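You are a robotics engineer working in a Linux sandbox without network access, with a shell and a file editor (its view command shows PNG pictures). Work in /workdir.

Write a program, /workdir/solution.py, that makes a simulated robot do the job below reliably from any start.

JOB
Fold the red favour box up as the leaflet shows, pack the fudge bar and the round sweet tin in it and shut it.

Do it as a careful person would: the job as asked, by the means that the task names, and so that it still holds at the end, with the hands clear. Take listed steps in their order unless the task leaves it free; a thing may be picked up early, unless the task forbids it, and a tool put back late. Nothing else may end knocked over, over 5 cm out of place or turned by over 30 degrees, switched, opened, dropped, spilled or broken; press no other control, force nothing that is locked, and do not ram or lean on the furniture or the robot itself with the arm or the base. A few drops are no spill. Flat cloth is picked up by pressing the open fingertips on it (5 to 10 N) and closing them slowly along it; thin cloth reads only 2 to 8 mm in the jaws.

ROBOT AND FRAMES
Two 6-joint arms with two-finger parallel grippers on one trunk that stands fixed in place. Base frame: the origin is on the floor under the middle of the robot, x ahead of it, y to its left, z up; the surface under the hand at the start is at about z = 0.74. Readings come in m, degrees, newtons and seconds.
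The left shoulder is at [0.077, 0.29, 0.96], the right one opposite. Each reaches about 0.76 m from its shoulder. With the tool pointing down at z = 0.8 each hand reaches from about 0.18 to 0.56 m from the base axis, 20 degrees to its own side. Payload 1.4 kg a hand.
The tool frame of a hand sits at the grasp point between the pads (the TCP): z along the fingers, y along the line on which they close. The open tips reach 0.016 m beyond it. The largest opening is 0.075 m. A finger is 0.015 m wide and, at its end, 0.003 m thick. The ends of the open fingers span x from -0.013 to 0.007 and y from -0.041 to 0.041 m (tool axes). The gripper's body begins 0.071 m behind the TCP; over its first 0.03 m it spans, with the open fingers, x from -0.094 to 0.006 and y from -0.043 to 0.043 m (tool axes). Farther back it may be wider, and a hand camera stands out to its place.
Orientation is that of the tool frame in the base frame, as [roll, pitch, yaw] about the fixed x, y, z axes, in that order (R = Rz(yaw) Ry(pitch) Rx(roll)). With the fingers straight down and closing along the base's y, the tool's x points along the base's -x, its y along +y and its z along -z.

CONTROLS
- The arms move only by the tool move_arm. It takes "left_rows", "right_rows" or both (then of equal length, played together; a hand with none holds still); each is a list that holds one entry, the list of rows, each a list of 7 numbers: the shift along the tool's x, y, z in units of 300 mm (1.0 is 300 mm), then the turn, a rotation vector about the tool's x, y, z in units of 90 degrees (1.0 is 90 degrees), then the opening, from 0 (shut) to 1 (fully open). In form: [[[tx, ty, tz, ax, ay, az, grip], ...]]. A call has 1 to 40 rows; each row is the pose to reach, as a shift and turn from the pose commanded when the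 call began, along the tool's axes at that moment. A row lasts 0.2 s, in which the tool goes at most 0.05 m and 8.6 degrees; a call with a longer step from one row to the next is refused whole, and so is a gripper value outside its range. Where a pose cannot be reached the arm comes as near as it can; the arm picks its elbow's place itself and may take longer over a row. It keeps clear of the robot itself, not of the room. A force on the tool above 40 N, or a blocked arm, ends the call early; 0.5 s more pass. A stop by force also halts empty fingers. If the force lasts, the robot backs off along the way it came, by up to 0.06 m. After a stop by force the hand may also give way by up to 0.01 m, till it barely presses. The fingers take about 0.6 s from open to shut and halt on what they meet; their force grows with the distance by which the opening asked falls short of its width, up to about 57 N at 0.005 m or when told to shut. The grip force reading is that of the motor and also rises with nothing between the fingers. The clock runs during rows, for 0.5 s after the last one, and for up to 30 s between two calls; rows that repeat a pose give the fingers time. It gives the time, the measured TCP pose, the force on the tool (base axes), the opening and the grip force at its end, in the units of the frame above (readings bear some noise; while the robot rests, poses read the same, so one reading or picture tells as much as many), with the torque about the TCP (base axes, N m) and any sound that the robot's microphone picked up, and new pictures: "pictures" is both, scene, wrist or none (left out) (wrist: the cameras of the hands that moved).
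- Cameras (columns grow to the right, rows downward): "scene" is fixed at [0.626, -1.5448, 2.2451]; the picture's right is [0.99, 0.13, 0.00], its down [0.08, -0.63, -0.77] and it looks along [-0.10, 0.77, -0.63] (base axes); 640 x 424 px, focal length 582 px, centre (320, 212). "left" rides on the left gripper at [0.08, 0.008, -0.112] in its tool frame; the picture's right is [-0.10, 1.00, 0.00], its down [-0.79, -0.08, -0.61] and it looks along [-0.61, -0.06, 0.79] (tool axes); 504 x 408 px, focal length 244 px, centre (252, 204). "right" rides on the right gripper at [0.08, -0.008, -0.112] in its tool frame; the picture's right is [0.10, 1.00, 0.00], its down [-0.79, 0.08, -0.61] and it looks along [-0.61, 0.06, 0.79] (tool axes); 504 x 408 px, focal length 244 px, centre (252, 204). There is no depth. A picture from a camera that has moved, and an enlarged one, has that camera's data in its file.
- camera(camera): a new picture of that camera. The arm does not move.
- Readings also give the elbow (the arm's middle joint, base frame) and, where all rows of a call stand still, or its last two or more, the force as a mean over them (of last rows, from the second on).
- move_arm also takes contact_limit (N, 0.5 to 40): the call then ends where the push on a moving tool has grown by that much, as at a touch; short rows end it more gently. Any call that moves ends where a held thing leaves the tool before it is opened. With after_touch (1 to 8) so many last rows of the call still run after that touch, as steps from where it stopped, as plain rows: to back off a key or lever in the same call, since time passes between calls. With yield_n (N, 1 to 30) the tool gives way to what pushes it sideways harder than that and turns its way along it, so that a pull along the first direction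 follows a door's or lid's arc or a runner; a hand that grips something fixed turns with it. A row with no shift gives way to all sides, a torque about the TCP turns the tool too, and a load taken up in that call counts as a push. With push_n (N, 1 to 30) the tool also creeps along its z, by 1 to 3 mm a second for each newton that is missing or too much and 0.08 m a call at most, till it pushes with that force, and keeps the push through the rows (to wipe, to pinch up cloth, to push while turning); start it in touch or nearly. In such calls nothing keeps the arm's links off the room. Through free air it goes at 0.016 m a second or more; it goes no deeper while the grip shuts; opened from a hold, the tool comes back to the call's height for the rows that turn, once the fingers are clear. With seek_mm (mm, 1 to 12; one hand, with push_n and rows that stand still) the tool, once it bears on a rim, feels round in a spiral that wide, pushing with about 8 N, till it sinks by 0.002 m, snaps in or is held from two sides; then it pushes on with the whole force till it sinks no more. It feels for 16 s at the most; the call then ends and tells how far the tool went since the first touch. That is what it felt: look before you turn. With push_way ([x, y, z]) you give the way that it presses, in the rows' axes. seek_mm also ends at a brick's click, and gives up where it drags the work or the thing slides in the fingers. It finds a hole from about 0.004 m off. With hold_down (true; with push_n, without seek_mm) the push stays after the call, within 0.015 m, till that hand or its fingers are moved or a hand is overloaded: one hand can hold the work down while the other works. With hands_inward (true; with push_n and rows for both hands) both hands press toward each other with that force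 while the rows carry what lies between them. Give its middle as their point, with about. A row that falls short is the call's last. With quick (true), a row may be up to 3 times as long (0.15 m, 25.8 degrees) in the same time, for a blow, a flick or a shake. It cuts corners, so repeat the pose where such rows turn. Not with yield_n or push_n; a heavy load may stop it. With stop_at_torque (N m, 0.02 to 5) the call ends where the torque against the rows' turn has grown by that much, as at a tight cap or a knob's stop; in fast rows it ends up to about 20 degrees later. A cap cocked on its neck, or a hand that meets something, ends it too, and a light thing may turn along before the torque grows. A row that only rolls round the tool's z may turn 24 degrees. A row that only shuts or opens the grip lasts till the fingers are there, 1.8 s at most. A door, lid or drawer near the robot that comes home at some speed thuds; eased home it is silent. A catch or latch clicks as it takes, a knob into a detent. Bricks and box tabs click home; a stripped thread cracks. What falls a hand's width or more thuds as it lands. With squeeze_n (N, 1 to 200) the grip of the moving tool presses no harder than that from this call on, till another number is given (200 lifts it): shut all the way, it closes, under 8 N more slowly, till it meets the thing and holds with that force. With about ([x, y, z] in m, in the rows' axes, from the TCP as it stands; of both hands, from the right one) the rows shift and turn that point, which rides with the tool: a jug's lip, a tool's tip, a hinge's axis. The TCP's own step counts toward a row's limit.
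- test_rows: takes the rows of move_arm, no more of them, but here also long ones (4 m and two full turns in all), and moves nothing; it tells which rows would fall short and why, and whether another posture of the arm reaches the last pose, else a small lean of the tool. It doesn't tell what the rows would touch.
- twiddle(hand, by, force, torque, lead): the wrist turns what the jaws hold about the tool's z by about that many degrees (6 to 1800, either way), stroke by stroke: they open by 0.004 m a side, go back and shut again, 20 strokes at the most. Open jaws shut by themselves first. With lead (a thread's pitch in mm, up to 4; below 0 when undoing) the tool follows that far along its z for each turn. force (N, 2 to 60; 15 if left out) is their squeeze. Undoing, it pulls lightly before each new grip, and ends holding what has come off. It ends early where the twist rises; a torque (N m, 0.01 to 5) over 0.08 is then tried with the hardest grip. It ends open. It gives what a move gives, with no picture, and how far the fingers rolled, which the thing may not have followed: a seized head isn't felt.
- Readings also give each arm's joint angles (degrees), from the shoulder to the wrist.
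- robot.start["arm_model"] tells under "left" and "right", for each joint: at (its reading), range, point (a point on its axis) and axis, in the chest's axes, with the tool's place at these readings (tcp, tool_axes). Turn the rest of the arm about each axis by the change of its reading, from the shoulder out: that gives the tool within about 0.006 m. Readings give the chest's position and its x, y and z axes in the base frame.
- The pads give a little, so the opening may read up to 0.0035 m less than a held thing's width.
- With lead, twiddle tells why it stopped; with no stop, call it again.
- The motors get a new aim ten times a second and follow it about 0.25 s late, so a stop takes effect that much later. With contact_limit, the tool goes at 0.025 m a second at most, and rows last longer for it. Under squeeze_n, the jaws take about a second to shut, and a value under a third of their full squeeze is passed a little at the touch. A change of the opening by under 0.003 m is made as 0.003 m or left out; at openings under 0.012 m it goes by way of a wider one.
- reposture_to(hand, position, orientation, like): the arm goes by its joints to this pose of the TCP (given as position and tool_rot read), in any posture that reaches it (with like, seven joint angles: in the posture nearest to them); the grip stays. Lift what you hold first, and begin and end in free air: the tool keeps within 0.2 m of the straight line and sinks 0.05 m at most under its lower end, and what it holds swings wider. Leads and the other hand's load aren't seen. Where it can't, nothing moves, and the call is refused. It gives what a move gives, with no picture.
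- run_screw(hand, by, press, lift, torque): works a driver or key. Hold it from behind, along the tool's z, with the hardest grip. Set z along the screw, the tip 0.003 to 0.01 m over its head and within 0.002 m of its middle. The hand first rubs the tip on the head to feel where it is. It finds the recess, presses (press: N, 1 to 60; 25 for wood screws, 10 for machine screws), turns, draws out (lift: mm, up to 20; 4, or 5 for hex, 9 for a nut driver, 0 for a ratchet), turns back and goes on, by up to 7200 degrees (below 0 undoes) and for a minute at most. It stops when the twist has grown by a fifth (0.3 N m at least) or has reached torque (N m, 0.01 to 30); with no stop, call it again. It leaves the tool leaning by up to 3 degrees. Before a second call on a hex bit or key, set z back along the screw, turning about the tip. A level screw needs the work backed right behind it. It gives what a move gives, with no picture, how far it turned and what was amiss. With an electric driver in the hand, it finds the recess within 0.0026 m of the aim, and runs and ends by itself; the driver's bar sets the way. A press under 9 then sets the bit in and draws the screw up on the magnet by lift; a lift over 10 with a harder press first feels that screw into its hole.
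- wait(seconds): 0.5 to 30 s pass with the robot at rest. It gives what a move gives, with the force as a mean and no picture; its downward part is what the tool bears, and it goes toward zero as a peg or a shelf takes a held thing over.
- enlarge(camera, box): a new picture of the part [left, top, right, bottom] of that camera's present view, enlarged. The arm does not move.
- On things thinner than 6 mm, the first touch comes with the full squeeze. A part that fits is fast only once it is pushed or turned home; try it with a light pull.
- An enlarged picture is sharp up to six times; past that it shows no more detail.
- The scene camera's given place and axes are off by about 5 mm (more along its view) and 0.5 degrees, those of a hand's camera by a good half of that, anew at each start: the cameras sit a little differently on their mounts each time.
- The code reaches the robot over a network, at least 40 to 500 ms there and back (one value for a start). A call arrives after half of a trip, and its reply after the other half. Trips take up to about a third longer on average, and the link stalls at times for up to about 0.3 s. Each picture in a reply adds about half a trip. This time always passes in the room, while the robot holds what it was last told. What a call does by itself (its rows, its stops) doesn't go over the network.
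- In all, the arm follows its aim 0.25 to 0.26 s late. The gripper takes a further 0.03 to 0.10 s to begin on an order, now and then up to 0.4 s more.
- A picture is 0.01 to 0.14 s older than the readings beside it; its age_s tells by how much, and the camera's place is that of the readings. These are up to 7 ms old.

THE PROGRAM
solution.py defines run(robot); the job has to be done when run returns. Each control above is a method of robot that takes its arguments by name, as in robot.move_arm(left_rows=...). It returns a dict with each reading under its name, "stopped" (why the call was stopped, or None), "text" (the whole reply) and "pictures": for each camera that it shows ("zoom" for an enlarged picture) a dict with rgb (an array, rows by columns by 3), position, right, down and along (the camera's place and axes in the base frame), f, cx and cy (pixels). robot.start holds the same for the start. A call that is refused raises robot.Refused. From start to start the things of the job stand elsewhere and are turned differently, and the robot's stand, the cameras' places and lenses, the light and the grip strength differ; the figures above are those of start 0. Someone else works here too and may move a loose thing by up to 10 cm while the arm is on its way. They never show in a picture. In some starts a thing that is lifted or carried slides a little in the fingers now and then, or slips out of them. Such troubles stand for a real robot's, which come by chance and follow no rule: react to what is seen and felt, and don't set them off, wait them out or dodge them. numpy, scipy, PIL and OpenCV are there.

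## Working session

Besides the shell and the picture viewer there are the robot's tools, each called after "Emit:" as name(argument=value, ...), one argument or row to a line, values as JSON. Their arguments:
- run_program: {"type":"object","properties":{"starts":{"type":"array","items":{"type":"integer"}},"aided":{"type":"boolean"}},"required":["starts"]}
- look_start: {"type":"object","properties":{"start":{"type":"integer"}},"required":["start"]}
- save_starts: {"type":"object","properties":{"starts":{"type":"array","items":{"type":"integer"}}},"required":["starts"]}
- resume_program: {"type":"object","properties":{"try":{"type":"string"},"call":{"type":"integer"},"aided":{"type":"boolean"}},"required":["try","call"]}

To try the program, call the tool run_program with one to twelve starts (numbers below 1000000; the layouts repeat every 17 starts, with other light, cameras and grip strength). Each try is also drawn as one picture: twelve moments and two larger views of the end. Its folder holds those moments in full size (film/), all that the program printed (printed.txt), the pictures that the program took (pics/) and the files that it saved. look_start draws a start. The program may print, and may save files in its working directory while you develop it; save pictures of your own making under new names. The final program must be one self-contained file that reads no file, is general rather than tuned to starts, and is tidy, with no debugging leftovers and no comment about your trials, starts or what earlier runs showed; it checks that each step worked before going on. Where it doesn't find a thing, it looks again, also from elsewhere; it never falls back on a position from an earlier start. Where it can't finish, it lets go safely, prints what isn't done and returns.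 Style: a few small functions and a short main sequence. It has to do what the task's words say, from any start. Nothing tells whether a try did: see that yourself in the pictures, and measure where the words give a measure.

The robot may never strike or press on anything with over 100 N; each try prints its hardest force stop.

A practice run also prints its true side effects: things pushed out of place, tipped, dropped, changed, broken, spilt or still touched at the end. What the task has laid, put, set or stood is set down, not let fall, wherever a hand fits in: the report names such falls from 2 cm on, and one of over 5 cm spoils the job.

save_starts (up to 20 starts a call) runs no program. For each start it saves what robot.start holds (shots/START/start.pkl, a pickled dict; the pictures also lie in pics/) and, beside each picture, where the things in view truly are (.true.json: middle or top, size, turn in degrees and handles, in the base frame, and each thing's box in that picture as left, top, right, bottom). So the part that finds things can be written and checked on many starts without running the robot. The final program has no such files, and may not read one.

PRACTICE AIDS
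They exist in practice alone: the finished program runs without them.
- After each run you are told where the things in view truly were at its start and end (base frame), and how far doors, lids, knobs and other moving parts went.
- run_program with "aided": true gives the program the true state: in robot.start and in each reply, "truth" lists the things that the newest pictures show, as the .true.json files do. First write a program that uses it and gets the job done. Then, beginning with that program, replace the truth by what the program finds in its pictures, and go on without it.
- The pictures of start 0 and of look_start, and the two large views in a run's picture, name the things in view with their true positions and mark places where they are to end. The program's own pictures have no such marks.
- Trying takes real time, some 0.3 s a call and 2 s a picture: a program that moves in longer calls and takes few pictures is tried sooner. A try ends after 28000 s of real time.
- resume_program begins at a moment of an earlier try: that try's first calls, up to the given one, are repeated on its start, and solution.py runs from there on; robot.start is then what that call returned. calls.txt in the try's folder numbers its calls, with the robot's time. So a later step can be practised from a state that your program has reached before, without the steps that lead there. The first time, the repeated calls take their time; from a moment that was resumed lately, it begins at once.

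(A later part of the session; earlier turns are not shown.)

```bash
cd /workdir/runs/084_start87; awk '/^MARK sr/{f=1} f' log.txt | cut -c1-220 | head -90
```

```text
MARK sr 300 t=511 (363 183 -89) lfe:81 lbe:75
+ 304 look take_hold 0.89 (364 182 -89) lfe:76 lbe:68
+ 308 look confirm 0.90 (364 182 -89) lfe:75 lbe:67
. 309 take_hold r 55 -64 31 e 0 2 0 F 3 -1 0 w2.2/52  
. 310 end_front r 57 -67 29 e 1 -1 -2 F 5 -3 10 w2.2/52  
+ 314 look confirm 0.94 (367 182 -90) lfe:76 lbe:69
. 315 lip_under r 68 -67 42 e 3 0 -2 F -3 2 -2 w2.2/52  
. 316 lip_under l -192 -1 14 e 0 -1 0 F -2 2 -2 w0.0/38  
. 317 lip_under r 48 -63 38 e -8 4 4 F 4 -2 2 w2.2/51  
. 318 aise_flap l -189 4 60 e -3 4 2 F 0 -1 3 w0.0/38  
+ 321 look raise_flap 0.71** (372 185 -89) lfe:33 lbe:69 low:28 lwt:4 liw:3
Trying again: the left outer wall is not folded far enough.
. 322 ear_hands l -231 -2 84 e -2 3 -1 F 2 -1 2 w15.1/0  
. 324 let_go r 86 -69 80 e -2 0 -1 F 0 0 -2 w40.3/0  
. 325 ear_hands r 111 -72 122 e -1 -1 -1 F -2 2 -1 w55.2/0  
+ 329 look attempt 0.86 (374 182 -90) lfe:77 lbe:71 low:8 lwt:10 liw:10
+ 333 look take_hold 0.88 (374 182 -90) lfe:77 lbe:71 low:1 lwt:22 liw:21
+ 337 look confirm 0.86 (374 182 -90) lfe:77 lbe:71 low:1 lwt:23 liw:21
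. 338 take_hold r 56 -65 32 e 1 3 0 F 1 -1 2 w2.2/56  
. 339 end_front r 57 -66 29 e 1 0 -3 F 4 -3 12 w2.2/56  
. 341 carry r 56 -62 33 e 0 4 1 F -2 3 1 w2.2/56  
. 342 carry r 57 -64 34 e 1 2 1 F 1 0 -1 w2.2/56  
. 343 end_front r 58 -67 31 e 2 -2 -2 F -1 1 2 w2.2/56  
+ 346 look carry 0.91 (370 181 -92) lfe:77 lbe:71 low:1 lwt:23 liw:21
. 347 end_front r 56 -69 31 e 2 -3 -3 F 4 -2 6 w2.2/56  
+ 351 look confirm 0.92 (369 181 -92) lfe:80 lbe:73 low:-0 lwt:25 liw:21
. 352 sweep l -114 21 40 e 2 3 3 F -1 1 -2 w0.0/41  
+ 355 look sweep 0.86 (370 179 -92) lfe:80 lbe:97 low:2 lwt:25 liw:17
. 356 end_front r 55 -68 30 e 2 -2 -3 F 3 -2 6 w2.2/56  
+ 360 look confirm 0.85 (369 181 -93) lfe:81 lbe:97 low:1 lwt:26 liw:17
. 361 lip_under r 70 -67 43 e 6 -2 -4 F -4 1 -2 w2.2/56  
. 362 lip_under l -192 -2 13 e 0 -2 -1 F 0 1 1 w0.0/41  
. 363 lip_under r 55 -65 36 e 1 0 -1 F 4 -2 1 w2.2/56  
. 364 aise_flap l -184 -2 57 e 3 -2 -1 F 1 -2 2 w0.0/42  
+ 367 look raise_flap 0.55** (371 182 -92) lfe:83 lbe:91 low:44 lwt:0 liw:1
. 368 end_front r 58 -68 33 e 3 -1 -4 F 3 -2 4 w2.2/56  
+ 372 look confirm 0.80** (371 181 -92) lfe:84 lbe:90 low:19 lwt:7 liw:-0
. 373 roll_flap l -98 -3 8 e -1 -3 -2 F 1 -2 2 w25.8/0  
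. 374 roke_down l -107 -4 12 e -2 -4 -3 F 1 1 -6 w2.2/56  
. 375 clench l -107 -4 12 e -2 -4 -3 F 0 1 -7 w2.2/29  
. 376 clench l -107 -4 12 e -2 -4 -3 F 0 -1 -6 w2.2/29  
. 377 clench l -107 -4 12 e -2 -4 -3 F 0 -1 -6 w2.2/56  
. 378 roke_down l -116 -15 7 e -9 -12 -6 F 4 5 10 w2.8/33  
. 379 roke_down l -119 -18 3 e -12 -14 -4 F 5 -2 28 w3.4/25  
. 380 roke_down l -122 -16 -2 e -15 -13 -4 F 4 -3 27 w3.6/22  
. 381 roke_down l -121 -18 -4 e -15 -15 -3 F 4 -5 33 w3.9/17  
. 382 roke_down l -121 -13 2 e 0 6 3 F 3 1 6 w3.6/17  
. 383 roke_down l -124 -11 4 e -3 2 2 F 0 -1 0 w19.6/0  
. 384 roll_flap l -106 0 18 e -1 0 -1 F 0 0 -2 w19.6/0  
. 385 roke_down l -106 -1 15 e -1 -1 0 F -2 -7 20 w2.2/56  
. 386 clench l -106 -1 15 e -1 -1 0 F -2 -5 15 w2.5/29  
. 387 clench l -106 -1 15 e -1 -1 0 F -2 -4 15 w2.5/29  
. 388 clench l -106 -1 15 e -1 -1 0 F 0 -8 16 w2.2/56  
. 389 roke_down l -116 -5 13 e -9 -4 -2 F 5 -1 15 w2.5/31  
. 390 roke_down l -117 -7 10 e -10 -6 -3 F 5 -3 26 w2.8/24  
. 391 roke_down l -117 -8 8 e -11 -7 -3 F 5 -4 28 w3.1/24  
. 392 roke_down l -121 -5 4 e -14 -5 -3 F 5 -3 24 w4.5/18  
. 393 roke_down l -119 -3 8 e 2 2 0 F 3 2 0 w3.6/12  
. 394 roke_down l -120 -7 7 e -1 -3 0 F 1 3 -3 w19.6/0  
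. 395 roll_flap l -106 0 20 e -1 0 1 F 0 0 -3 w19.6/0  
. 396 roke_down l -106 -1 16 e -1 -1 1 F -2 -2 6 w2.2/56  
. 397 clench l -107 -1 16 e -2 -1 1 F 0 -1 8 w2.5/30  
. 398 clench l -107 -1 16 e -2 -1 1 F 0 0 7 w2.5/29  
. 399 clench l -106 -1 16 e -1 -1 1 F -2 -2 6 w2.2/56  
. 400 roke_down l -114 -5 13 e -8 -4 -3 F 3 0 13 w2.8/31  
. 401 roke_down l -115 -7 9 e -9 -6 -3 F 4 -4 25 w3.1/24  
. 402 roke_down l -116 -8 7 e -11 -7 -3 F 6 -6 31 w3.1/25  
. 403 roke_down l -117 -7 6 e -11 -6 -4 F 5 -2 25 w3.4/19  
. 404 roke_down l -114 -3 9 e 2 4 0 F 1 1 0 w3.1/16  
. 405 roke_down l -114 -4 8 e 0 -1 -1 F 1 1 -1 w19.9/0  
. 406 roll_flap l -105 0 19 e 0 0 0 F -1 0 -2 w19.9/0  
. 407 roke_down l -106 -1 17 e -1 -1 2 F -2 -6 19 w2.2/56  
. 408 clench l -105 -1 17 e 0 -1 2 F -1 -6 16 w2.5/30  
. 409 clench l -105 -1 16 e 0 -1 1 F 0 -5 16 w2.5/30  
. 410 clench l -105 -1 17 e 0 -1 2 F -1 -8 16 w2.2/56  
. 411 roke_down l -114 -5 15 e -8 -4 -2 F 3 -1 14 w2.8/32  
. 412 roke_down l -115 -6 12 e -9 -5 -2 F 5 -3 24 w3.1/24  
. 413 roke_down l -115 -8 10 e -9 -7 -2 F 4 -3 26 w3.1/24  
. 414 roke_down l -117 -6 8 e -12 -5 -2 F 3 -4 25 w4.2/18  
. 415 roke_down l -113 -4 12 e 4 2 1 F 0 2 1 w3.4/14  
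. 416 roke_down l -111 -7 11 e 2 -3 0 F 0 1 -1 w20.2/0  
. 417 roll_flap l -105 6 96 e 0 6 1 F 0 0 -2 w45.4/0  
+ 421 look confirm 0.77 (364 184 -91) 
. 423 bear_down l -115 -7 55 e -14 -7 -15 F 1 0 2 w0.0/43  
. 424 bear_down l -117 -7 52 e -16 -7 -18 F 0 0 16 w0.0/43  
. 425 bear_down l -117 -7 51 e -16 -7 -19 F 0 3 25 w0.0/43  
. 426 atten_top l -82 -6 84 e -3 1 -2 F -1 0 -1 w0.0/43  
Trying again: the tabs of the left inner wall have not clicked home.
. 427 ear_hands l -110 -8 123 e 0 4 -1 F 0 0 -1 w15.1/0  
. 429 let_go r 78 -63 82 e -2 1 0 F -3 2 0 w40.3/0  
```

```bash
cd /workdir/dev; cat ov.py | head -40; ./py ov.py 084_start87:314 084_start87:321 084_start87:333 084_start87:360 084_start87:367 084_start87:372; python3 -c "
from PIL import Image; print(Image.open('/workdir/pics/z.png').size)"
```

```text
"""ov.py run:n run:n ... overlay of the fit (even if lost)"""
from ld import *
import sys
I=[];_f=Tracker.fit
def f(t,*a):
    r=_f(t,*a);t.last=r;return r
Tracker.fit=f
for a in sys.argv[1:]:
    run,n=a.split(':');p=f'/workdir/runs/{run}/look{int(n):04d}.pkl';st,t,V=load(p,False)
    class R: tracker=t;trusted={'left','right','scene'}
    try: replay(p,R)
    except Failed: print('LOST')
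    s=t.last[0];print(a,*zip(t.last[3].tolist(),t.last[2].tolist()),np.round(s[2:5]-(.7414,0,0),3),' '.join(f"{''.join(w[0] for w in c.split())}:{s[slot(c)]:.0f}/{st['T'].get(c,{}).get('now',0):.0f}" for c in CREASES if abs(s[slot(c)]-st['T'].get(c,{}).get('now',0))>2))
    for v in V:
        im=v.rgb.copy();im[np.isfinite(v.cover)]//=2;due,rb=v.due(t.panels_seen(v,s));px,out=t.edges(v,s);off,seen=v.match(px,out,rb,3)
        for i in np.flatnonzero(due): cv2.circle(im,np.int32(px[i]+.5).tolist(),2,(0,255,0) if seen[i] and abs(off[i])<2 else (0,90,255),-1)
        I.append(im[:408,68:572] if v.camera=='scene' else im)
grid(I,3,scale=.8)
084_start87:314 (184, 192) (89, 94) (43, 52) [ 0.   0.  -0.1] fw:90/0 bw:88/0 rfe:90/0 rbe:90/0 row:91/0 rwt:90/0 riw:90/0 lfe:76/0 lbe:69/0
084_start87:321 (153, 183) (42, 87) (30, 54) [ 0.  -0.1  0. ] fw:90/0 bw:88/0 rfe:90/0 rbe:90/0 row:89/0 rwt:90/0 riw:90/0 lfe:33/0 lbe:78/0 low:28/0 lwt:3/0 liw:4/0
084_start87:333 (204, 220) (160, 203) (190, 204) [ 0.   0.1 -0. ] fw:88/0 bw:87/0 rfe:90/0 rbe:90/0 row:91/0 rwt:90/0 riw:90/0 lfe:77/0 lbe:71/0 lwt:22/0 liw:21/0
084_start87:360 (182, 190) (37, 66) (41, 51) [ 0.  0. -0.] fw:90/0 bw:87/0 rfe:90/0 rbe:90/0 row:91/0 rwt:90/0 riw:90/0 lfe:81/0 lbe:97/0 lwt:26/0 liw:17/0
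084_start87:367 (163, 190) (52, 85) (40, 47) [ 0.   0.1 -0.1] fw:90/0 bw:87/0 rfe:90/0 rbe:90/0 row:90/0 rwt:90/0 riw:90/0 lfe:83/0 lbe:91/0 low:12/0 lwt:9/0 liw:8/0
084_start87:372 (142, 167) (56, 79) (24, 28) [ 0.  -0.  -0.2] fw:90/0 bw:88/0 rfe:90/0 rbe:90/0 row:90/0 rwt:90/0 riw:90/0 lfe:83/0 lbe:90/0 low:122/0
(1210, 1958)
```

View /workdir/pics/z.png

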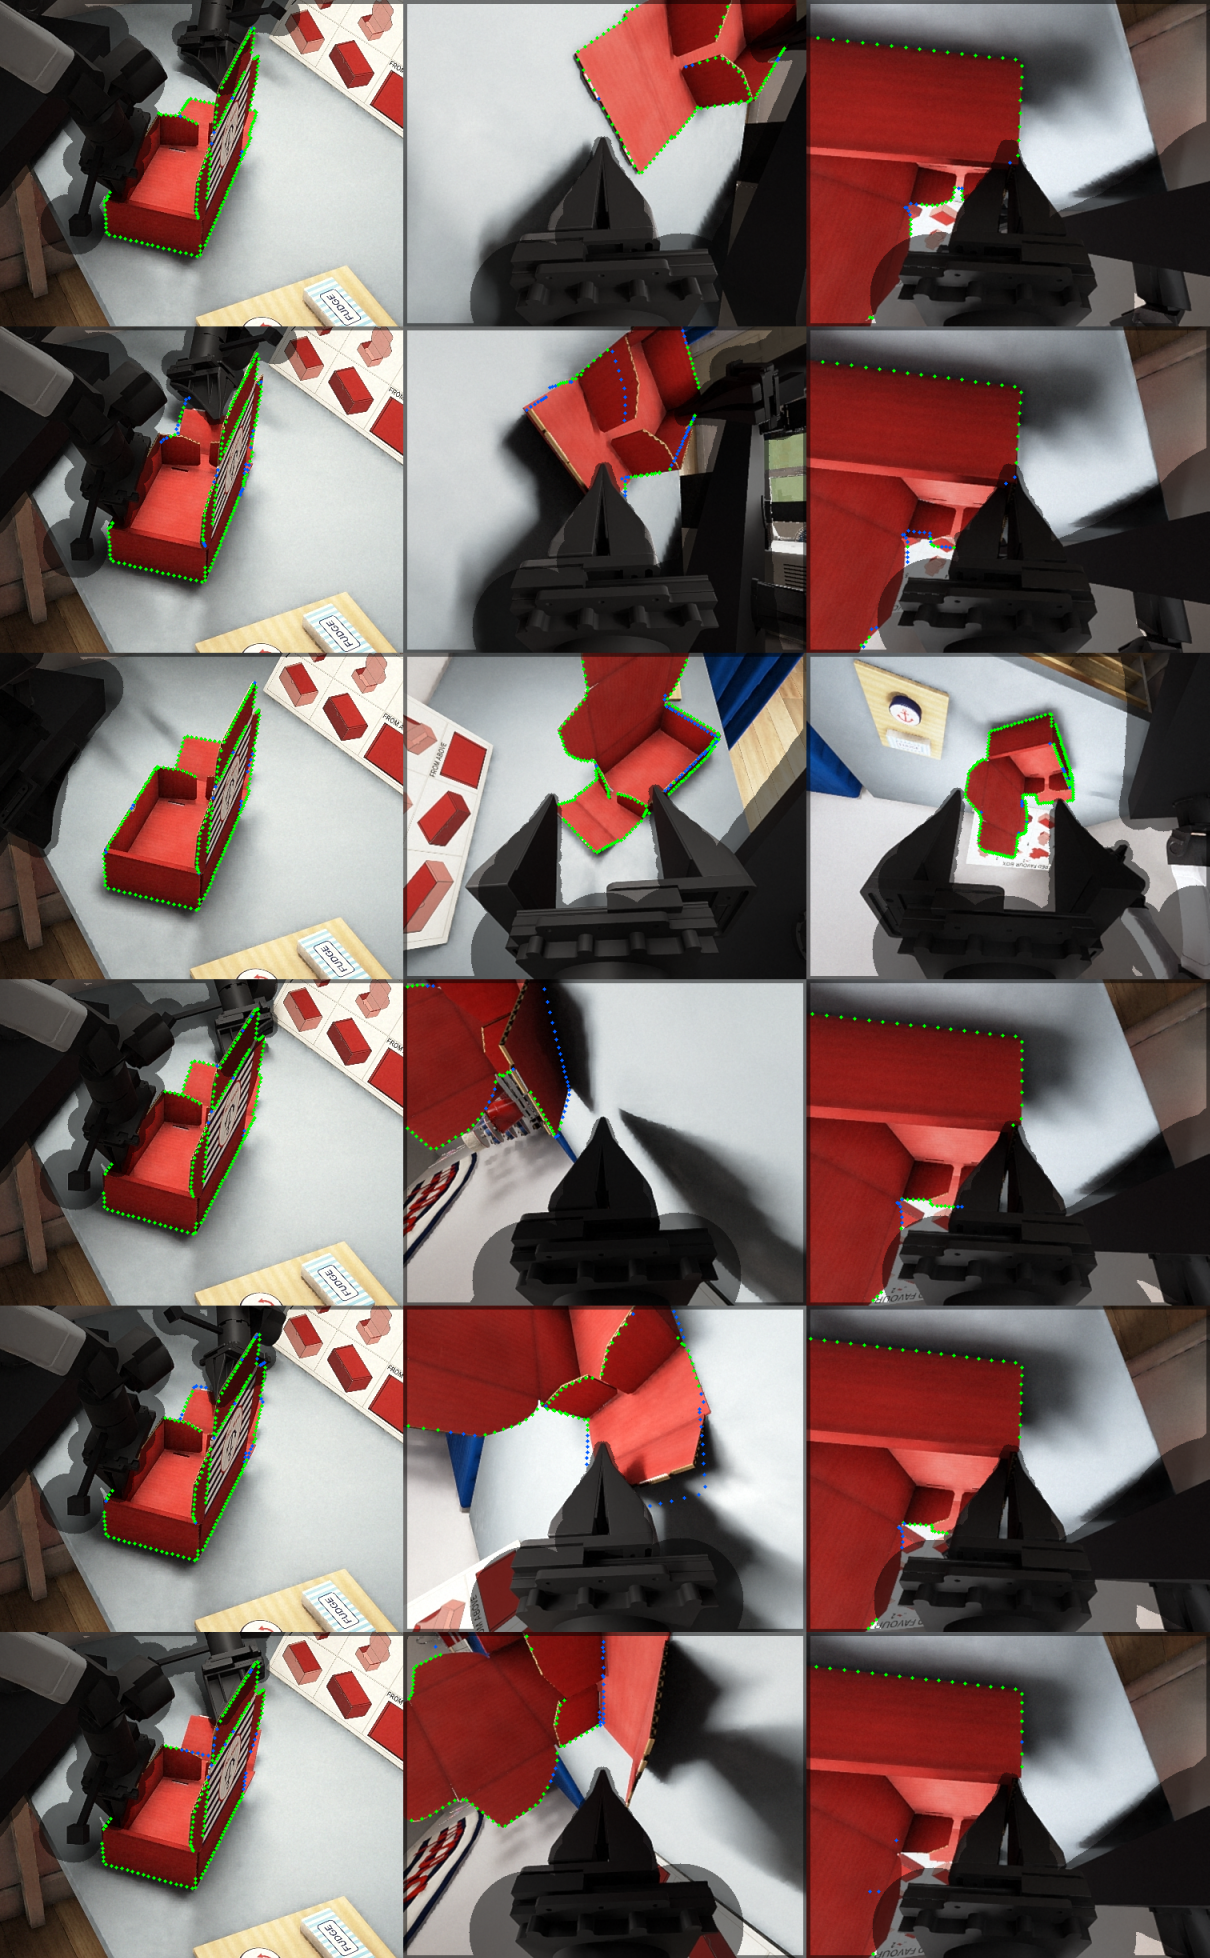

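```bash
cd /workdir/runs; for d in 082_* 084_*; do echo "== ${d#*_start}: $(grep -E "^\+ " $d/log.txt | grep -B1 "look raise_flap" | grep -v "^--" | sed -E 's/^\+ [0-9]+ look (\w)\w+ ([0-9.*]+) \([^)]*\)/\1 \2/' | head -4 | tr '\n' '|' )"; done | cut -c1-330
```

```text
== 51: c 0.87 fw:76 bw:45 rfe:86 rbe:85 lfe:86 lbe:82|r 0.78 fw:77 bw:47 rfe:86 rbe:85 row:43 rwt:2 riw:-0 lfe:87 lbe:82|c 0.93 lfe:84 lbe:81|r 0.89 lfe:87 lbe:81 low:41 lwt:4 liw:-2|
== 52: c 0.87 fw:76 bw:45 rfe:86 rbe:86 lfe:87 lbe:83|r 0.90 fw:77 bw:46 rfe:86 rbe:86 row:39 rwt:5 riw:3 lfe:87 lbe:82|c 0.96 lfe:80 lbe:74|r 0.84 lfe:87 lbe:78 low:41 lwt:1 liw:2|
== 53: c 0.74 fw:75 bw:45 rfe:86 rbe:89 lfe:86 lbe:82|r 0.78 fw:77 bw:46 rfe:85 rbe:87 row:46 rwt:2 riw:-2 lfe:85 lbe:82|c 0.95 lfe:78 lbe:72|r 0.81 lfe:85 lbe:78 low:40 lwt:3 liw:3|
== 54: c 0.96 fw:75 bw:44 rfe:87 rbe:83 lfe:88 lbe:83|r 0.87 fw:77 bw:46 rfe:86 rbe:84 row:41 rwt:5 riw:2 lfe:88 lbe:83|c 0.88 lfe:81 lbe:78|r 0.82 lfe:88 lbe:84 low:38 lwt:6 liw:0|
== 55: c 0.89 fw:75 bw:44 rfe:86 rbe:84 lfe:87 lbe:85|r 0.85 fw:77 bw:46 rfe:86 rbe:85 row:39 rwt:4 riw:5 lfe:86 lbe:84|c 0.94 lfe:82 lbe:81|r 0.93 lfe:87 lbe:83 low:41 lwt:0 liw:2|
== 56: c 0.76 fw:76 bw:50 rfe:86 rbe:85 lfe:85 lbe:84|r 0.68** fw:74 bw:49 rfe:91 rbe:84 row:40 rwt:6 riw:0 lfe:91 lbe:87|c 0.89 lfe:81 lbe:83|r 0.86 lfe:84 lbe:84 low:38 lwt:4 liw:3|
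== 57: c 0.94 fw:75 bw:46 rfe:86 rbe:85 lfe:87 lbe:82|r 0.86 fw:77 bw:47 rfe:85 rbe:85 row:41 rwt:3 riw:2 lfe:88 lbe:83|c 0.97 lfe:79 lbe:77|r 0.93 lfe:88 lbe:83 low:42 lwt:0 liw:2|
== 58: c 0.85 fw:75 bw:46 rfe:85 rbe:84 lfe:87 lbe:76|r 0.79 fw:77 bw:47 rfe:84 rbe:85 row:42 rwt:3 riw:3 lfe:87 lbe:79|c 0.93 lfe:80 lbe:78|r 0.73 lfe:88 lbe:81 low:47 lwt:-1 liw:-3|
== 59: c 0.86 fw:74 bw:44 rfe:86 rbe:85 lfe:86 lbe:85|r 0.85 fw:76 bw:46 rfe:87 rbe:86 row:41 rwt:4 riw:1 lfe:84 lbe:83|c 0.88 lfe:83 lbe:83|r 0.85 lfe:88 lbe:86 low:41 lwt:2 liw:1|
== 60: c 0.82 fw:75 bw:49 rfe:87 rbe:85 lfe:85 lbe:81|r 0.86*** fw:75 bw:49 rfe:87 rbe:86 row:42 rwt:3 riw:1 lfe:85 lbe:81|c 0.75 lfe:81 lbe:76|r 0.74 lfe:85 lbe:81 low:41 lwt:1 liw:2|
== 61: c 0.81 fw:76 bw:45 rfe:86 rbe:87 lfe:86 lbe:84|r 0.82 fw:77 bw:47 rfe:85 rbe:87 row:42 rwt:3 riw:1 lfe:87 lbe:82|c 0.91 lfe:73 lbe:73|r 0.89 lfe:86 lbe:82 low:42 lwt:1 liw:1|
== 62: c 0.91 fw:76 bw:45 rfe:86 rbe:86 lfe:87 lbe:81|r 0.72** fw:77 bw:47 rfe:85 rbe:86 row:42 rwt:3 riw:2 lfe:88 lbe:82|c 0.87 lfe:78 lbe:82|r 0.83 lfe:85 lbe:82 low:38 lwt:6 liw:1|
== 63: c 0.85 fw:74 bw:47 rfe:86 rbe:86 lfe:86 lbe:81|r 0.87 fw:77 bw:48 rfe:84 rbe:85 row:42 rwt:4 riw:2 lfe:88 lbe:82|c 0.84 lfe:87 lbe:83|r 0.85 lfe:87 lbe:82 low:41 lwt:4 liw:-2|
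== 64: c 0.88 fw:76 bw:50 rfe:86 rbe:89 lfe:88 lbe:82|r 0.78 fw:73 bw:50 rfe:87 rbe:89 row:43 rwt:1 riw:-1 lfe:87 lbe:82|c 0.93 lfe:84 lbe:82|r 0.82 lfe:88 lbe:84 low:42 lwt:2 liw:-0|
== 65: c 0.87 fw:75 bw:46 rfe:85 rbe:85 lfe:87 lbe:83|r 0.86 fw:77 bw:48 rfe:85 rbe:85 row:38 rwt:5 riw:6 lfe:87 lbe:83|c 0.95 lfe:82 lbe:77|r 0.91 lfe:87 lbe:82 low:42 lwt:1 liw:1|
== 66: c 0.72 fw:76 bw:47 rfe:86 rbe:85 lfe:87 lbe:82|r 0.67** fw:77 bw:48 rfe:86 rbe:85 row:44 rwt:1 riw:-1 lfe:88 lbe:83|c 0.63** fw:74 bw:60 rfe:85 rbe:85 row:13 rwt:55 riw:55 lfe:68 lbe:65|r 0.69** fw:75 bw:57 rfe:83 rbe:84 row:17 rwt:2 riw:105 lfe:67 lbe:63|
== 67: c 0.80 fw:75 bw:45 rfe:88 rbe:85 lfe:86 lbe:81|r 0.73* fw:77 bw:46 rfe:87 rbe:86 row:41 rwt:6 riw:-0 lfe:86 lbe:81|c 0.79 lfe:84 lbe:81|r 0.46** lfe:84 lbe:80 low:43 lwt:-1 liw:-1|
== 68: c 0.88 fw:75 bw:48 rfe:85 rbe:84 lfe:86 lbe:84|r 0.83 fw:75 bw:48 rfe:85 rbe:84 row:42 rwt:4 riw:1 lfe:86 lbe:84|c 0.94 lfe:82 lbe:82|r 0.91 lfe:87 lbe:82 low:41 lwt:1 liw:1|
== 69: c 0.88 fw:75 bw:46 rfe:86 rbe:85 lfe:86 lbe:84|r 0.87 fw:77 bw:47 rfe:85 rbe:85 row:41 rwt:3 riw:-0 lfe:86 lbe:83|c 0.95 lfe:72 lbe:73|r 0.82 lfe:86 lbe:79 low:41 lwt:5 liw:-0|
== 70: c 0.83 fw:75 bw:44 rfe:86 rbe:88 lfe:86 lbe:82|r 0.79 fw:77 bw:46 rfe:86 rbe:89 row:42 rwt:4 riw:2 lfe:86 lbe:83|c 0.95 lfe:73 lbe:74|r 0.79 lfe:84 lbe:79 low:40 lwt:3 liw:3|
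== 71: c 0.91 fw:75 bw:44 rfe:87 rbe:84 lfe:88 lbe:83|r 0.84 fw:77 bw:46 rfe:86 rbe:85 row:42 rwt:3 riw:2 lfe:87 lbe:83|c 0.87 fw:75 bw:59 rfe:82 rbe:84 row:13 rwt:40 riw:45 lfe:78 lbe:72|r 0.77 fw:75 bw:57 rfe:84 rbe:84 row:32 rwt:8 riw:1 lfe:77 lbe:71|
== 72: c 0.81 fw:75 bw:44 rfe:90 rbe:86 lfe:87 lbe:82|r 0.73 fw:77 bw:46 rfe:86 rbe:86 row:43 rwt:2 riw:-0 lfe:87 lbe:82|c 0.92 lfe:79 lbe:81|r 0.79 lfe:79 lbe:81 low:42 lwt:1 liw:-1|
== 86: c 0.87 fw:75 bw:43 rfe:85 rbe:86 lfe:87 lbe:84|r 0.81 fw:77 bw:44 rfe:86 rbe:86 row:39 rwt:4 riw:5 lfe:86 lbe:83|c 0.95 lfe:76 lbe:74|r 0.85 lfe:85 lbe:80 low:41 lwt:2 liw:3|
== 87: c 0.80 fw:75 bw:46 rfe:85 rbe:89 lfe:87 lbe:82|r 0.73* fw:75 bw:46 rfe:88 rbe:87 row:40 rwt:2 riw:2 lfe:80 lbe:84|c 0.94 lfe:76 lbe:69|r 0.71** lfe:33 lbe:69 low:28 lwt:4 liw:3|
```

```bash
cd /workdir/runs/084_start71; awk '/^MARK ears/{f=1} f' log.txt | cut -c1-160 | grep -v clench | head -56
```

```text
MARK ears 230 t=422 (369 -12 -89) fw:82 bw:44 rfe:84 rbe:85 lfe:88 lbe:81
. 231 end_front l -54 -76 30 e 0 3 1 F 1 1 9 w2.2/57  
+ 235 look confirm 0.91 (368 -12 -90) fw:75 bw:44 rfe:87 rbe:84 lfe:88 lbe:83
. 236 lip_under l -66 -80 58 e -5 -1 -2 F 2 1 0 w2.2/56  
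. 237 lip_under r 194 -1 13 e 2 -1 -1 F 0 0 3 w0.0/34  
. 238 lip_under l -51 -78 33 e 3 1 0 F -2 -1 1 w2.2/57  
. 239 aise_flap r 186 1 58 e 0 1 0 F -1 -3 1 w0.0/34  
+ 242 look raise_flap 0.84 (364 -11 -89) fw:77 bw:46 rfe:86 rbe:85 row:42 rwt:3 riw:2 lfe:87 lbe:83
. 243 let_go l -75 -84 81 e 2 1 0 F 1 1 0 w40.2/0  
+ 247 look take_hold 0.83 (363 -10 -89) fw:78 bw:45 rfe:86 rbe:84 row:42 rwt:3 riw:2 lfe:87 lbe:82
+ 251 look confirm 0.83 (363 -10 -89) fw:78 bw:45 rfe:87 rbe:85 row:44 rwt:0 riw:-0 lfe:86 lbe:83
. 252 take_hold r 55 -73 31 e 0 1 0 F 2 -2 3 w2.2/57  
. 253 end_front r 55 -67 30 e 0 2 -1 F 1 -1 9 w2.2/57  
+ 258 look confirm 0.76 (367 -9 -90) fw:85 bw:46 rfe:86 rbe:85 row:42 rwt:2 riw:1 lfe:86 lbe:83
. 260 rop_walls l -111 -6 57 e -3 -7 -5 F -2 -3 24 w74.7/0  
. 261 let_go r 76 -72 81 e -3 2 0 F 0 0 -2 w40.2/0  
. 262 rop_walls l -111 2 57 e -3 1 -5 F -2 -6 20 w74.6/0  
+ 265 look prop_walls 0.82 (367 -9 -90) fw:86 bw:84 rfe:85 rbe:84 row:42 rwt:1 riw:1 lfe:86 lbe:82
+ 270 look confirm 0.70** (368 -9 -90) fw:93 bw:85 rfe:87 rbe:84 row:42 rwt:1 riw:0 lfe:87 lbe:82
. 271 roll_flap r 98 1 10 e 1 1 0 F 1 -1 2 w26.4/1  
. 272 roke_down r 106 -1 14 e 1 -1 -1 F -2 4 0 w8.4/57  
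. 276 roke_down r 112 -6 9 e 5 -5 -5 F -6 -1 17 w8.6/30  
. 277 roke_down r 114 -9 5 e 7 -8 -5 F -6 -3 26 w8.8/24  
. 278 roke_down r 113 -8 -1 e 7 -7 -6 F -6 -1 26 w9.1/21  
. 279 roke_down r 114 -9 -4 e 7 -8 -3 F -5 -2 30 w8.9/16  
. 280 roke_down r 108 -2 2 e -5 7 4 F -1 -2 9 w8.9/16  
. 281 roke_down r 108 0 4 e -1 2 2 F 0 -2 0 w19.9/0  
. 282 roll_flap r 102 3 19 e -3 3 0 F 0 1 -2 w20.0/1  
. 283 roke_down r 106 1 17 e 1 1 2 F 1 -1 12 w8.3/57  
. 287 roke_down r 112 -3 14 e 7 -4 -3 F -6 -1 20 w8.6/30  
. 288 roke_down r 114 -5 9 e 8 -6 -4 F -6 -1 27 w8.7/23  
. 289 roke_down r 114 -4 4 e 8 -5 -5 F -6 -1 24 w9.0/21  
. 290 roke_down r 113 -3 -1 e 7 -4 -5 F -5 0 24 w8.9/17  
. 291 roke_down r 109 3 3 e -4 6 1 F -3 1 5 w8.9/17  
. 292 roke_down r 112 3 3 e 4 1 1 F 2 -4 5 w19.8/0  
. 293 roll_flap r 101 3 19 e -4 3 0 F -1 1 -3 w20.0/1  
. 294 roke_down r 106 1 17 e 1 1 2 F 0 0 14 w8.4/45  
. 298 roke_down r 113 -3 13 e 7 -4 -3 F -5 1 22 w8.5/30  
. 299 roke_down r 114 -4 8 e 9 -6 -5 F -6 -3 28 w8.8/24  
. 300 roke_down r 114 -4 3 e 9 -5 -6 F -7 -1 26 w9.0/22  
. 301 roke_down r 114 -4 -3 e 8 -5 -6 F -5 0 26 w8.9/17  
. 302 roke_down r 109 3 2 e -5 6 2 F -2 -1 12 w8.9/16  
. 303 roke_down r 108 5 5 e -1 2 3 F 1 -2 0 w20.0/1  
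. 304 roll_flap r 101 3 19 e -4 3 0 F -2 1 -3 w20.0/0  
. 305 roke_down r 106 2 17 e 1 2 2 F 2 3 12 w8.3/57  
. 309 roke_down r 113 -2 13 e 7 -4 -3 F -5 1 23 w8.6/30  
. 310 roke_down r 114 -4 8 e 8 -6 -5 F -4 -1 28 w8.8/24  
. 311 roke_down r 114 -3 4 e 8 -5 -5 F -6 -1 25 w9.0/21  
. 312 roke_down r 114 -3 -2 e 8 -4 -5 F -6 1 25 w9.0/17  
. 313 roke_down r 109 4 3 e -4 6 1 F -2 -1 8 w8.9/17  
. 314 roke_down r 112 4 4 e 3 0 1 F 3 -4 6 w19.7/0  
. 315 roll_flap r 102 3 95 e -3 3 0 F -1 1 -2 w44.5/0  
+ 319 look confirm 0.81 (369 -10 -90) lfe:87 lbe:79
. 321 bear_down r 104 -7 66 e 3 -7 -4 F 3 -2 17 w0.0/43  
. 322 bear_down r 105 -8 64 e 4 -8 -6 F 2 -3 23 w0.0/43  
. 323 atten_top r 79 -7 87 e -1 1 1 F 0 0 -2 w0.0/43  
```

```bash
cd /workdir/runs; cat > /tmp/a.py <<'E'
import glob,re
for d in sorted(glob.glob('082_*')+glob.glob('084_*')):
    L=open(d+'/log.txt').read().split('\n')
    i=next(k for k,l in enumerate(L) if 'look prop_walls' in l)
    out=[];n=0
    p=[l for l in L[:i] if 'rop_walls' in l][-1]
    for l in L[i:]:
        if l.startswith('MARK') or l.startswith('Trying'): out.append(l[:8]);break
        m=re.search(r'look (\w)\w+ ([\d.*]+).*fw:(\d+) bw:(\d+)',l)
        if m: out.append(f'{m[1]}{m[2]} {m[3]}/{m[4]}')
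        elif 'roll_flap' in l and l[0]=='.':
            out.append('R'+(' '.join(l.split()[4:7]) if n==0 else ''));n+=1
        elif 'click' in l: out.append('C'*l.count('click'))
        elif 'NOTE' in l: out.append(re.sub(r'.*?(\d+ N).*',r'\1',l)[:20])
        elif 'bear_down' in l: out.append('b')
        elif 'roke_down' in l: out.append('s')
    print(d[9:],' '.join(p.split()[4:15]),'|',' '.join(out).replace('s s','ss').replace('s s','ss'))
E
python3 /tmp/a.py
```

```text
51 -112 -4 58 e -3 -6 -4 F 0 -2 20 | p0.74 88/89 c0.88 89/87 R97 2 13 ss CC sss R b b MARK sr 
52 -111 -6 57 e -3 -7 -5 F 0 -2 20 | p0.81 87/90 c0.69** 89/89 R99 4 14 ss CC sss R b b b MARK sr 
53 -112 -5 57 e -3 -6 -5 F 2 -4 21 | p0.83 88/88 c0.83 89/87 R96 5 14 sss CC sss R b b b MARK sr 
54 -112 3 56 e -4 2 -5 F -1 -9 22 | p0.87 91/85 p0.88 92/85 p0.82* 86/87 c0.77 89/87 R97 3 12 sss CC sss R b b b MARK sr 
55 -110 -5 58 e -2 -7 -4 F 0 -4 18 | p0.86 86/90 p0.82 90/88 c0.77 89/88 R97 3 13 sss CC sss R b b b MARK sr 
56 -110 -3 58 e -1 -4 -4 F -2 -2 20 | p0.80 88/87 c0.85 90/87 R97 -1 13 sss CC sss R b b b MARK sr 
57 -112 -3 58 e -3 -4 -4 F 1 -3 18 | p0.84 88/87 c0.86 89/87 R98 3 14 ss CC sss R b b b MARK sr 
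58 -113 -5 57 e -3 -7 -5 F 0 -2 20 | p0.86 86/91 p0.78 89/88 c0.83 90/87 R98 2 17 ss CC sss R b b b MARK sr 
59 -110 -5 57 e -2 -6 -4 F 0 -2 18 | p0.81 88/90 c0.83 89/88 R99 2 15 ss CC sss R b b b MARK sr 
60 -112 -2 57 e -3 -3 -5 F -1 -3 22 | p0.81 89/87 c0.80 89/87 !NOTE 258 stopped in R96 1 11 ss CC sss R b b b MARK sr 
61 -112 -6 57 e -3 -7 -4 F 1 -3 18 | p0.90 86/91 p0.83 89/87 c0.78 89/87 !NOTE 274 stopped in R102 0 12 sss CC sss R b b b MARK sr 
62 -109 -7 57 e -1 -9 -5 F 1 -4 19 | p0.87 87/89 p0.85 89/87 c0.82 88/88 R99 3 18 ss CC sss R b b MARK sr 
63 -109 -2 59 e 0 -4 -3 F -2 -3 21 | p0.78 87/88 c0.90 89/86 R97 3 14 ss CC sss R b b b b MARK sr 
64 -111 -4 58 e -2 -6 -4 F 0 -4 21 | p0.87 85/89 p0.86 91/85 p0.77 89/87 c0.77 89/86 R97 3 15 ss CC sss R b b b MARK sr 
65 -112 -4 57 e -3 -5 -5 F -2 -5 22 | p0.84 90/88 c0.81 90/88 R97 3 14 ss CC sss R b b b MARK sr 
66 -113 -4 58 e -3 -5 -4 F 0 -5 19 | p0.80 89/89 c0.77 89/88 46 N R101 18 55 Trying a
67 -112 -2 57 e -3 -3 -5 F 0 -1 20 | p0.73** 88/86 c0.85 89/87 R96 4 15 ss CC sss R b b b MARK sr 
68 -110 -5 57 e -2 -6 -5 F 0 -6 23 | p0.85 86/90 p0.87 90/86 p0.85 89/87 c0.85 89/87 !NOTE 290 stopped in R98 4 14 ss CC sss R b b MARK sr 
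69 -111 -8 57 e -3 -10 -5 F -1 -1 19 | p0.83 87/91 p0.79 90/87 p0.76 90/87 c0.81 90/88 R99 4 14 ss CC sss R b b b MARK sr 
70 -111 -6 57 e -3 -7 -5 F 0 -2 20 | p0.87 87/90 p0.88 90/87 p0.86 90/87 c0.81 89/87 !NOTE 279 stopped in R97 1 10 sss CC sss R b b b MARK sr 
71 -111 2 57 e -3 1 -5 F -2 -6 20 | p0.82 86/84 c0.70** 93/85 R98 1 10 sssssss R sssssss R sssssss R sssssss R b b Trying a
72 -111 -6 57 e -2 -7 -5 F 0 -4 20 | p0.88 87/90 p0.81 89/88 c0.76** 87/88 R99 2 17 ss CC sss R b b MARK sr 
86 -110 -7 58 e -1 -9 -4 F 0 -3 20 | p0.83 86/91 p0.78 89/87 c0.73 90/87 !NOTE 272 stopped in R98 1 11 sssssss R ss CC sss R b b b MARK sr 
87 -112 -8 57 e -3 -9 -5 F 0 -6 20 | p0.78 87/90 p0.68** 89/87 c0.78 89/88 R102 2 18 ss CC sss R b b b b MARK sr 
```

```bash
cd /workdir/dev; ./py ov.py 084_start71:265 084_start71:270 084_start71:319
```

```text
084_start71:265 (105, 136) (5, 5) (109, 131) [0. 0. 0.] fw:92/0 bw:84/0 rfe:88/0 rbe:84/0 row:41/0 lfe:86/0 lbe:82/0
084_start71:270 (50, 75) (5, 9) (80, 113) [0.  0.1 0. ] fw:81/0 bw:84/0 rfe:82/0 rbe:84/0 row:42/0 lfe:87/0 lbe:82/0
084_start71:319 (87, 105) (6, 8) (37, 47) [ 0.  -0.1 -0. ] fw:91/0 bw:86/0 rfe:90/0 rbe:90/0 row:91/0 rwt:90/0 riw:90/0 lfe:87/0 lbe:79/0
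```

```bash
cd /workdir/runs; for s in 082_start60 082_start61 084_start68 084_start70 084_start86; do grep -B1 -m1 "^\. .*roll_flap" $s/log.txt | cut -c1-200; done; awk '/look prop_walls/{f=1} f' 084_start66/log.txt | cut -c1-200 | head -12; cd /workdir/dev; ./py -c "" 2>/dev/null; cat > /tmp/e.py <<'E'
from ed import *
show('f','one_finger');show('e','approach');show('c','move');show('c','follow');show('c','plan');show('c','strain')
E
./py /tmp/e.py
```

```text
!NOTE 258 stopped in row 33 (right hand): the held thing left the tool
. 260 roll_flap r 96 1 11 e -1 1 1 F 3 -3 2 w25.8/1  
!NOTE 274 stopped in row 34 (right hand): the held thing left the tool
. 276 roll_flap r 102 0 12 e 5 0 2 F 3 -1 3 w25.9/1  
!NOTE 290 stopped in row 29 (right hand): the held thing left the tool
. 292 roll_flap r 98 4 14 e 1 4 4 F 2 0 10 w24.6/11  
!NOTE 279 stopped in row 32 (right hand): the held thing left the tool
. 281 roll_flap r 97 1 10 e 0 1 0 F 3 -3 0 w26.5/2  
!NOTE 272 stopped in row 32 (right hand): the held thing left the tool
. 274 roll_flap r 98 1 11 e 1 1 1 F 4 -2 1 w26.4/1  
+ 243 look prop_walls 0.80 (352 181 -86) fw:89 bw:89 rfe:87 rbe:86 row:42 rwt:4 riw:-1 lfe:83 lbe:78
+ 247 look confirm 0.77 (353 181 -86) fw:89 bw:88 rfe:84 rbe:85 row:42 rwt:4 riw:-1 lfe:82 lbe:77
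!NOTE 248 stopped in row 33 (right hand):  at 46 N 
. 248 roll_flap r 101 18 55 e 0 0 0 F -1 -1 7 w33.2/47  
Trying again: the right inner wall does not roll over.
. 249 ear_hands l -109 5 96 e -1 2 -4 F 0 0 -3 w75.0/0  
. 251 ear_hands r 98 -11 96 e 1 -3 -2 F 0 0 -1 w48.1/0  
+ 255 look attempt 0.72** (351 182 -88) fw:79 bw:61 rfe:86 rbe:85 row:46 rwt:20 riw:53 lfe:79 lbe:76
+ 259 look take_hold 0.71** (351 182 -88) fw:79 bw:61 rfe:86 rbe:85 row:46 rwt:21 riw:52 lfe:79 lbe:76
+ 263 look confirm 0.77 (351 183 -88) fw:79 bw:61 rfe:85 rbe:85 row:47 rwt:21 riw:52 lfe:80 lbe:76
. 264 take_hold r 53 -77 33 e -2 -4 2 F -1 0 4 w2.4/50  
. 265 end_front r 54 -70 32 e 1 -2 -1 F 1 0 7 w2.2/50  
def one_finger(place, toward, jaws, force, panels, tolerance=0):
    """One fingertip of the open jaws at this place and the other one in this direction."""
    attitudes = closing_along(toward, tolerance)
    poses = tips_at(place, attitudes) @ pose(np.outer(np.sign(attitudes[:, :3, 1] @ toward) * jaws / 2, Y))
    return Step(poses, jaws, force, panels=panels, touching=not tolerance)
def approach(arm, *steps):
    """Plan these steps, go to the first, look again, and return them all as they now lie."""
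    steps = arm.plan(*steps)
    arm.travel(steps[0])
    shift = confirm(arm.rig)
    return [step._replace(pose=shift @ step.pose) for step in steps]
    def move(self, *steps, pace=0.02, **options):
        """Go through these steps in straight lines."""
        rows, before = [], self.goal
        for step in steps:
            start, end = self.solve(np.array([before, step.pose]))
            preload = np.degrees(joint_torques(link_poses(self.hand, end), apply(step.pose, step.point), step.force) / STIFFNESS)
            way = max(norm((step.pose - before)[:3, 3]), 0.003 * abs(end - start).max())
            for share in np.linspace(0, 1, 2 + int(way / pace))[1:]:
                rows.append((self.solve(blend(before, step.pose, share)), self.preload + share * (preload - self.preload),
                             self.jaws + share * (step.jaws - self.jaws)))
            before, self.preload, self.jaws = step.pose, preload, step.jaws
        self.follow(rows, **options)
    def follow(self, rows, **options):
        """Run rows of joint angles, joint preload and jaw width."""
        steps = []
        for joints, preload, width in rows:
            self.slack, self.aim = np.clip(self.slack + 4 * (joints - self.aim), -SLACK, SLACK), joints
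            steps.append((pose_in_range(self.hand, joints + self.slack + preload), width))
        while steps:
            steps = in_short_steps(self.command, steps)
            rows = [np.r_[D[:3, 3] / 0.3, turn_of(D) / 90, np.clip(width / JAWS, 0, 1)].tolist()
                    for T, width in steps[:40] for D in [inv(self.command) @ T]]
            reply = self.rig.call("move_arm", **{self.hand + "_rows": [rows]}, **options)
            lost = re.search(r"row (\d+).*left the tool", reply["text"])
            short = re.search(r"row (\d+).*short by ([\d.]+) m", reply["text"])
            if short:
                self.synchronise()
            elif reply["stopped"]:
                self.command, self.other.command = self.reading(), self.other.reading()
            if self.load and (lost or abs(self.width - SIZES[self.load][1]) > 0.007):
                self.lose_load()
            if lost:
                self.other.follow([(self.other.aim, self.other.preload, self.other.jaws)])
                steps = steps[min(int(lost[1]), len(steps) - 1):]
            elif short and float(short[2]) < 0.03:
                steps = steps[int(short[1]):]
            elif short or reply["stopped"]:
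                self.restart()
                raise Failed(f"the {self.hand} hand was stopped on its way")
            else:
                self.command, steps = steps[len(rows) - 1][0], steps[len(rows):]
    def plan(self, *steps, limit=IMPOSSIBLE):
        """These steps with one pose of each, chosen so that the arm is at ease all the way and turns little."""
        total, before, trail = np.zeros(1), self.aim[None], []
        for step in steps:
            joints, costs = self.strain(step)
            good = np.flatnonzero(costs.sum(0) < IMPOSSIBLE)
            turn = cdist(joints[good], before, "sqeuclidean") / (25 if trail else 150)**2
            ways = total + turn + turn**2 / 2
            if step.holding and trail:
                ways[good[:, None] != trail[-1][1]] = np.inf
            total, before = ways.min(1) + costs.sum(0)[good], joints[good]
            if not (total < limit).any():
                raise Failed(f"the {self.hand} hand cannot reach its work")
            trail.append((step, good, ways.argmin(1)))
        best, chosen = total.argmin(), []
        for step, good, source in reversed(trail):
            chosen.insert(0, step._replace(pose=step.pose.reshape(-1, 4, 4)[good[best]]))
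            best = source[best]
        return chosen
    def strain(self, step):
        """The joint angles for each pose of a step, and its costs: in the joints, near card and near hard things."""
        poses = (pose(-0.003 * unit(step.force) * (not step.holding)) @ step.pose).reshape(-1, 4, 4)
        joints = joints_for(self.hand, poses)
        links = link_poses(self.hand, joints)
        give = np.degrees(joint_torques(links, apply(poses, step.point), step.force) / STIFFNESS)
        motors = self.solve(poses, 1) + give
        play = (np.minimum(motors - LOWEST, HIGHEST - motors) / JOINT_MARGIN).min(1)
        costs = np.zeros((3, len(joints)))
        costs[0] = np.where(play > 0, 60 * (1 - play).clip(0)**4 + (give**2).sum(1) / 30, IMPOSSIBLE)
        gaps = self.gaps(links[play > 0], max(step.jaws, CARD), step.panels)
        costs[1, play > 0] = 600 * (gaps[0].min(1) < -0.0025)
        gaps[0] += step.touching * abs(BALL_SIDE) * BALL_MARGIN
        costs[1:, play > 0] += [[30], [300]] * ((BALL_MARGIN - gaps) / (BALL_MARGIN + 0.002)).max(2).clip(0)**4
        return joints, costs
```

```bash
cd /workdir/dev; cp -r src /tmp/src084; cat > /tmp/e.py <<'E'
from ed import *
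show('f','hold');show('f','require');show('e','require');show('f','pushing');show('f','slip_under');show('e','expect');show('e','look')
E
./py /tmp/e.py 2>&1 | tail -90; grep -n "^def require" src/*.py
```

```text
def hold(arm, angle=82):
    """Have this hand alone hold the box by its front wall, and that wall, if still free, at this angle."""
    if not arm.has_box:
        let_go(arm.other)
        stand_by(arm.other)
        take_hold(arm)
    bend_front(arm, (arm.rig.known.get("front wall", angle), 12))
def require(rig, crease, least):
    if rig.angle(crease) < least:
        raise Failed(f"the {crease} is not folded far enough")
Traceback (most recent call last):
  File "/tmp/e.py", line 2, in <module>
    show('f','hold');show('f','require');show('e','require');show('f','pushing');show('f','slip_under');show('e','expect');show('e','look')
                                         ~~~~^^^^^^^^^^^^^^^
  File "/workdir/dev/ed.py", line 16, in show
    ind=re.search(rf'^( *)(def|class) {n}\b',s,re.M)[1];i,j=span(s,n,ind);print(s[i:j])
        ~~~~~~~~~~~~~~~~~~~~~~~~~~~~~~~~~~~~~~~~~~~~^^^
TypeError: 'NoneType' object is not subscriptable
src/f_handling.py:35:def require(rig, crease, least):
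```

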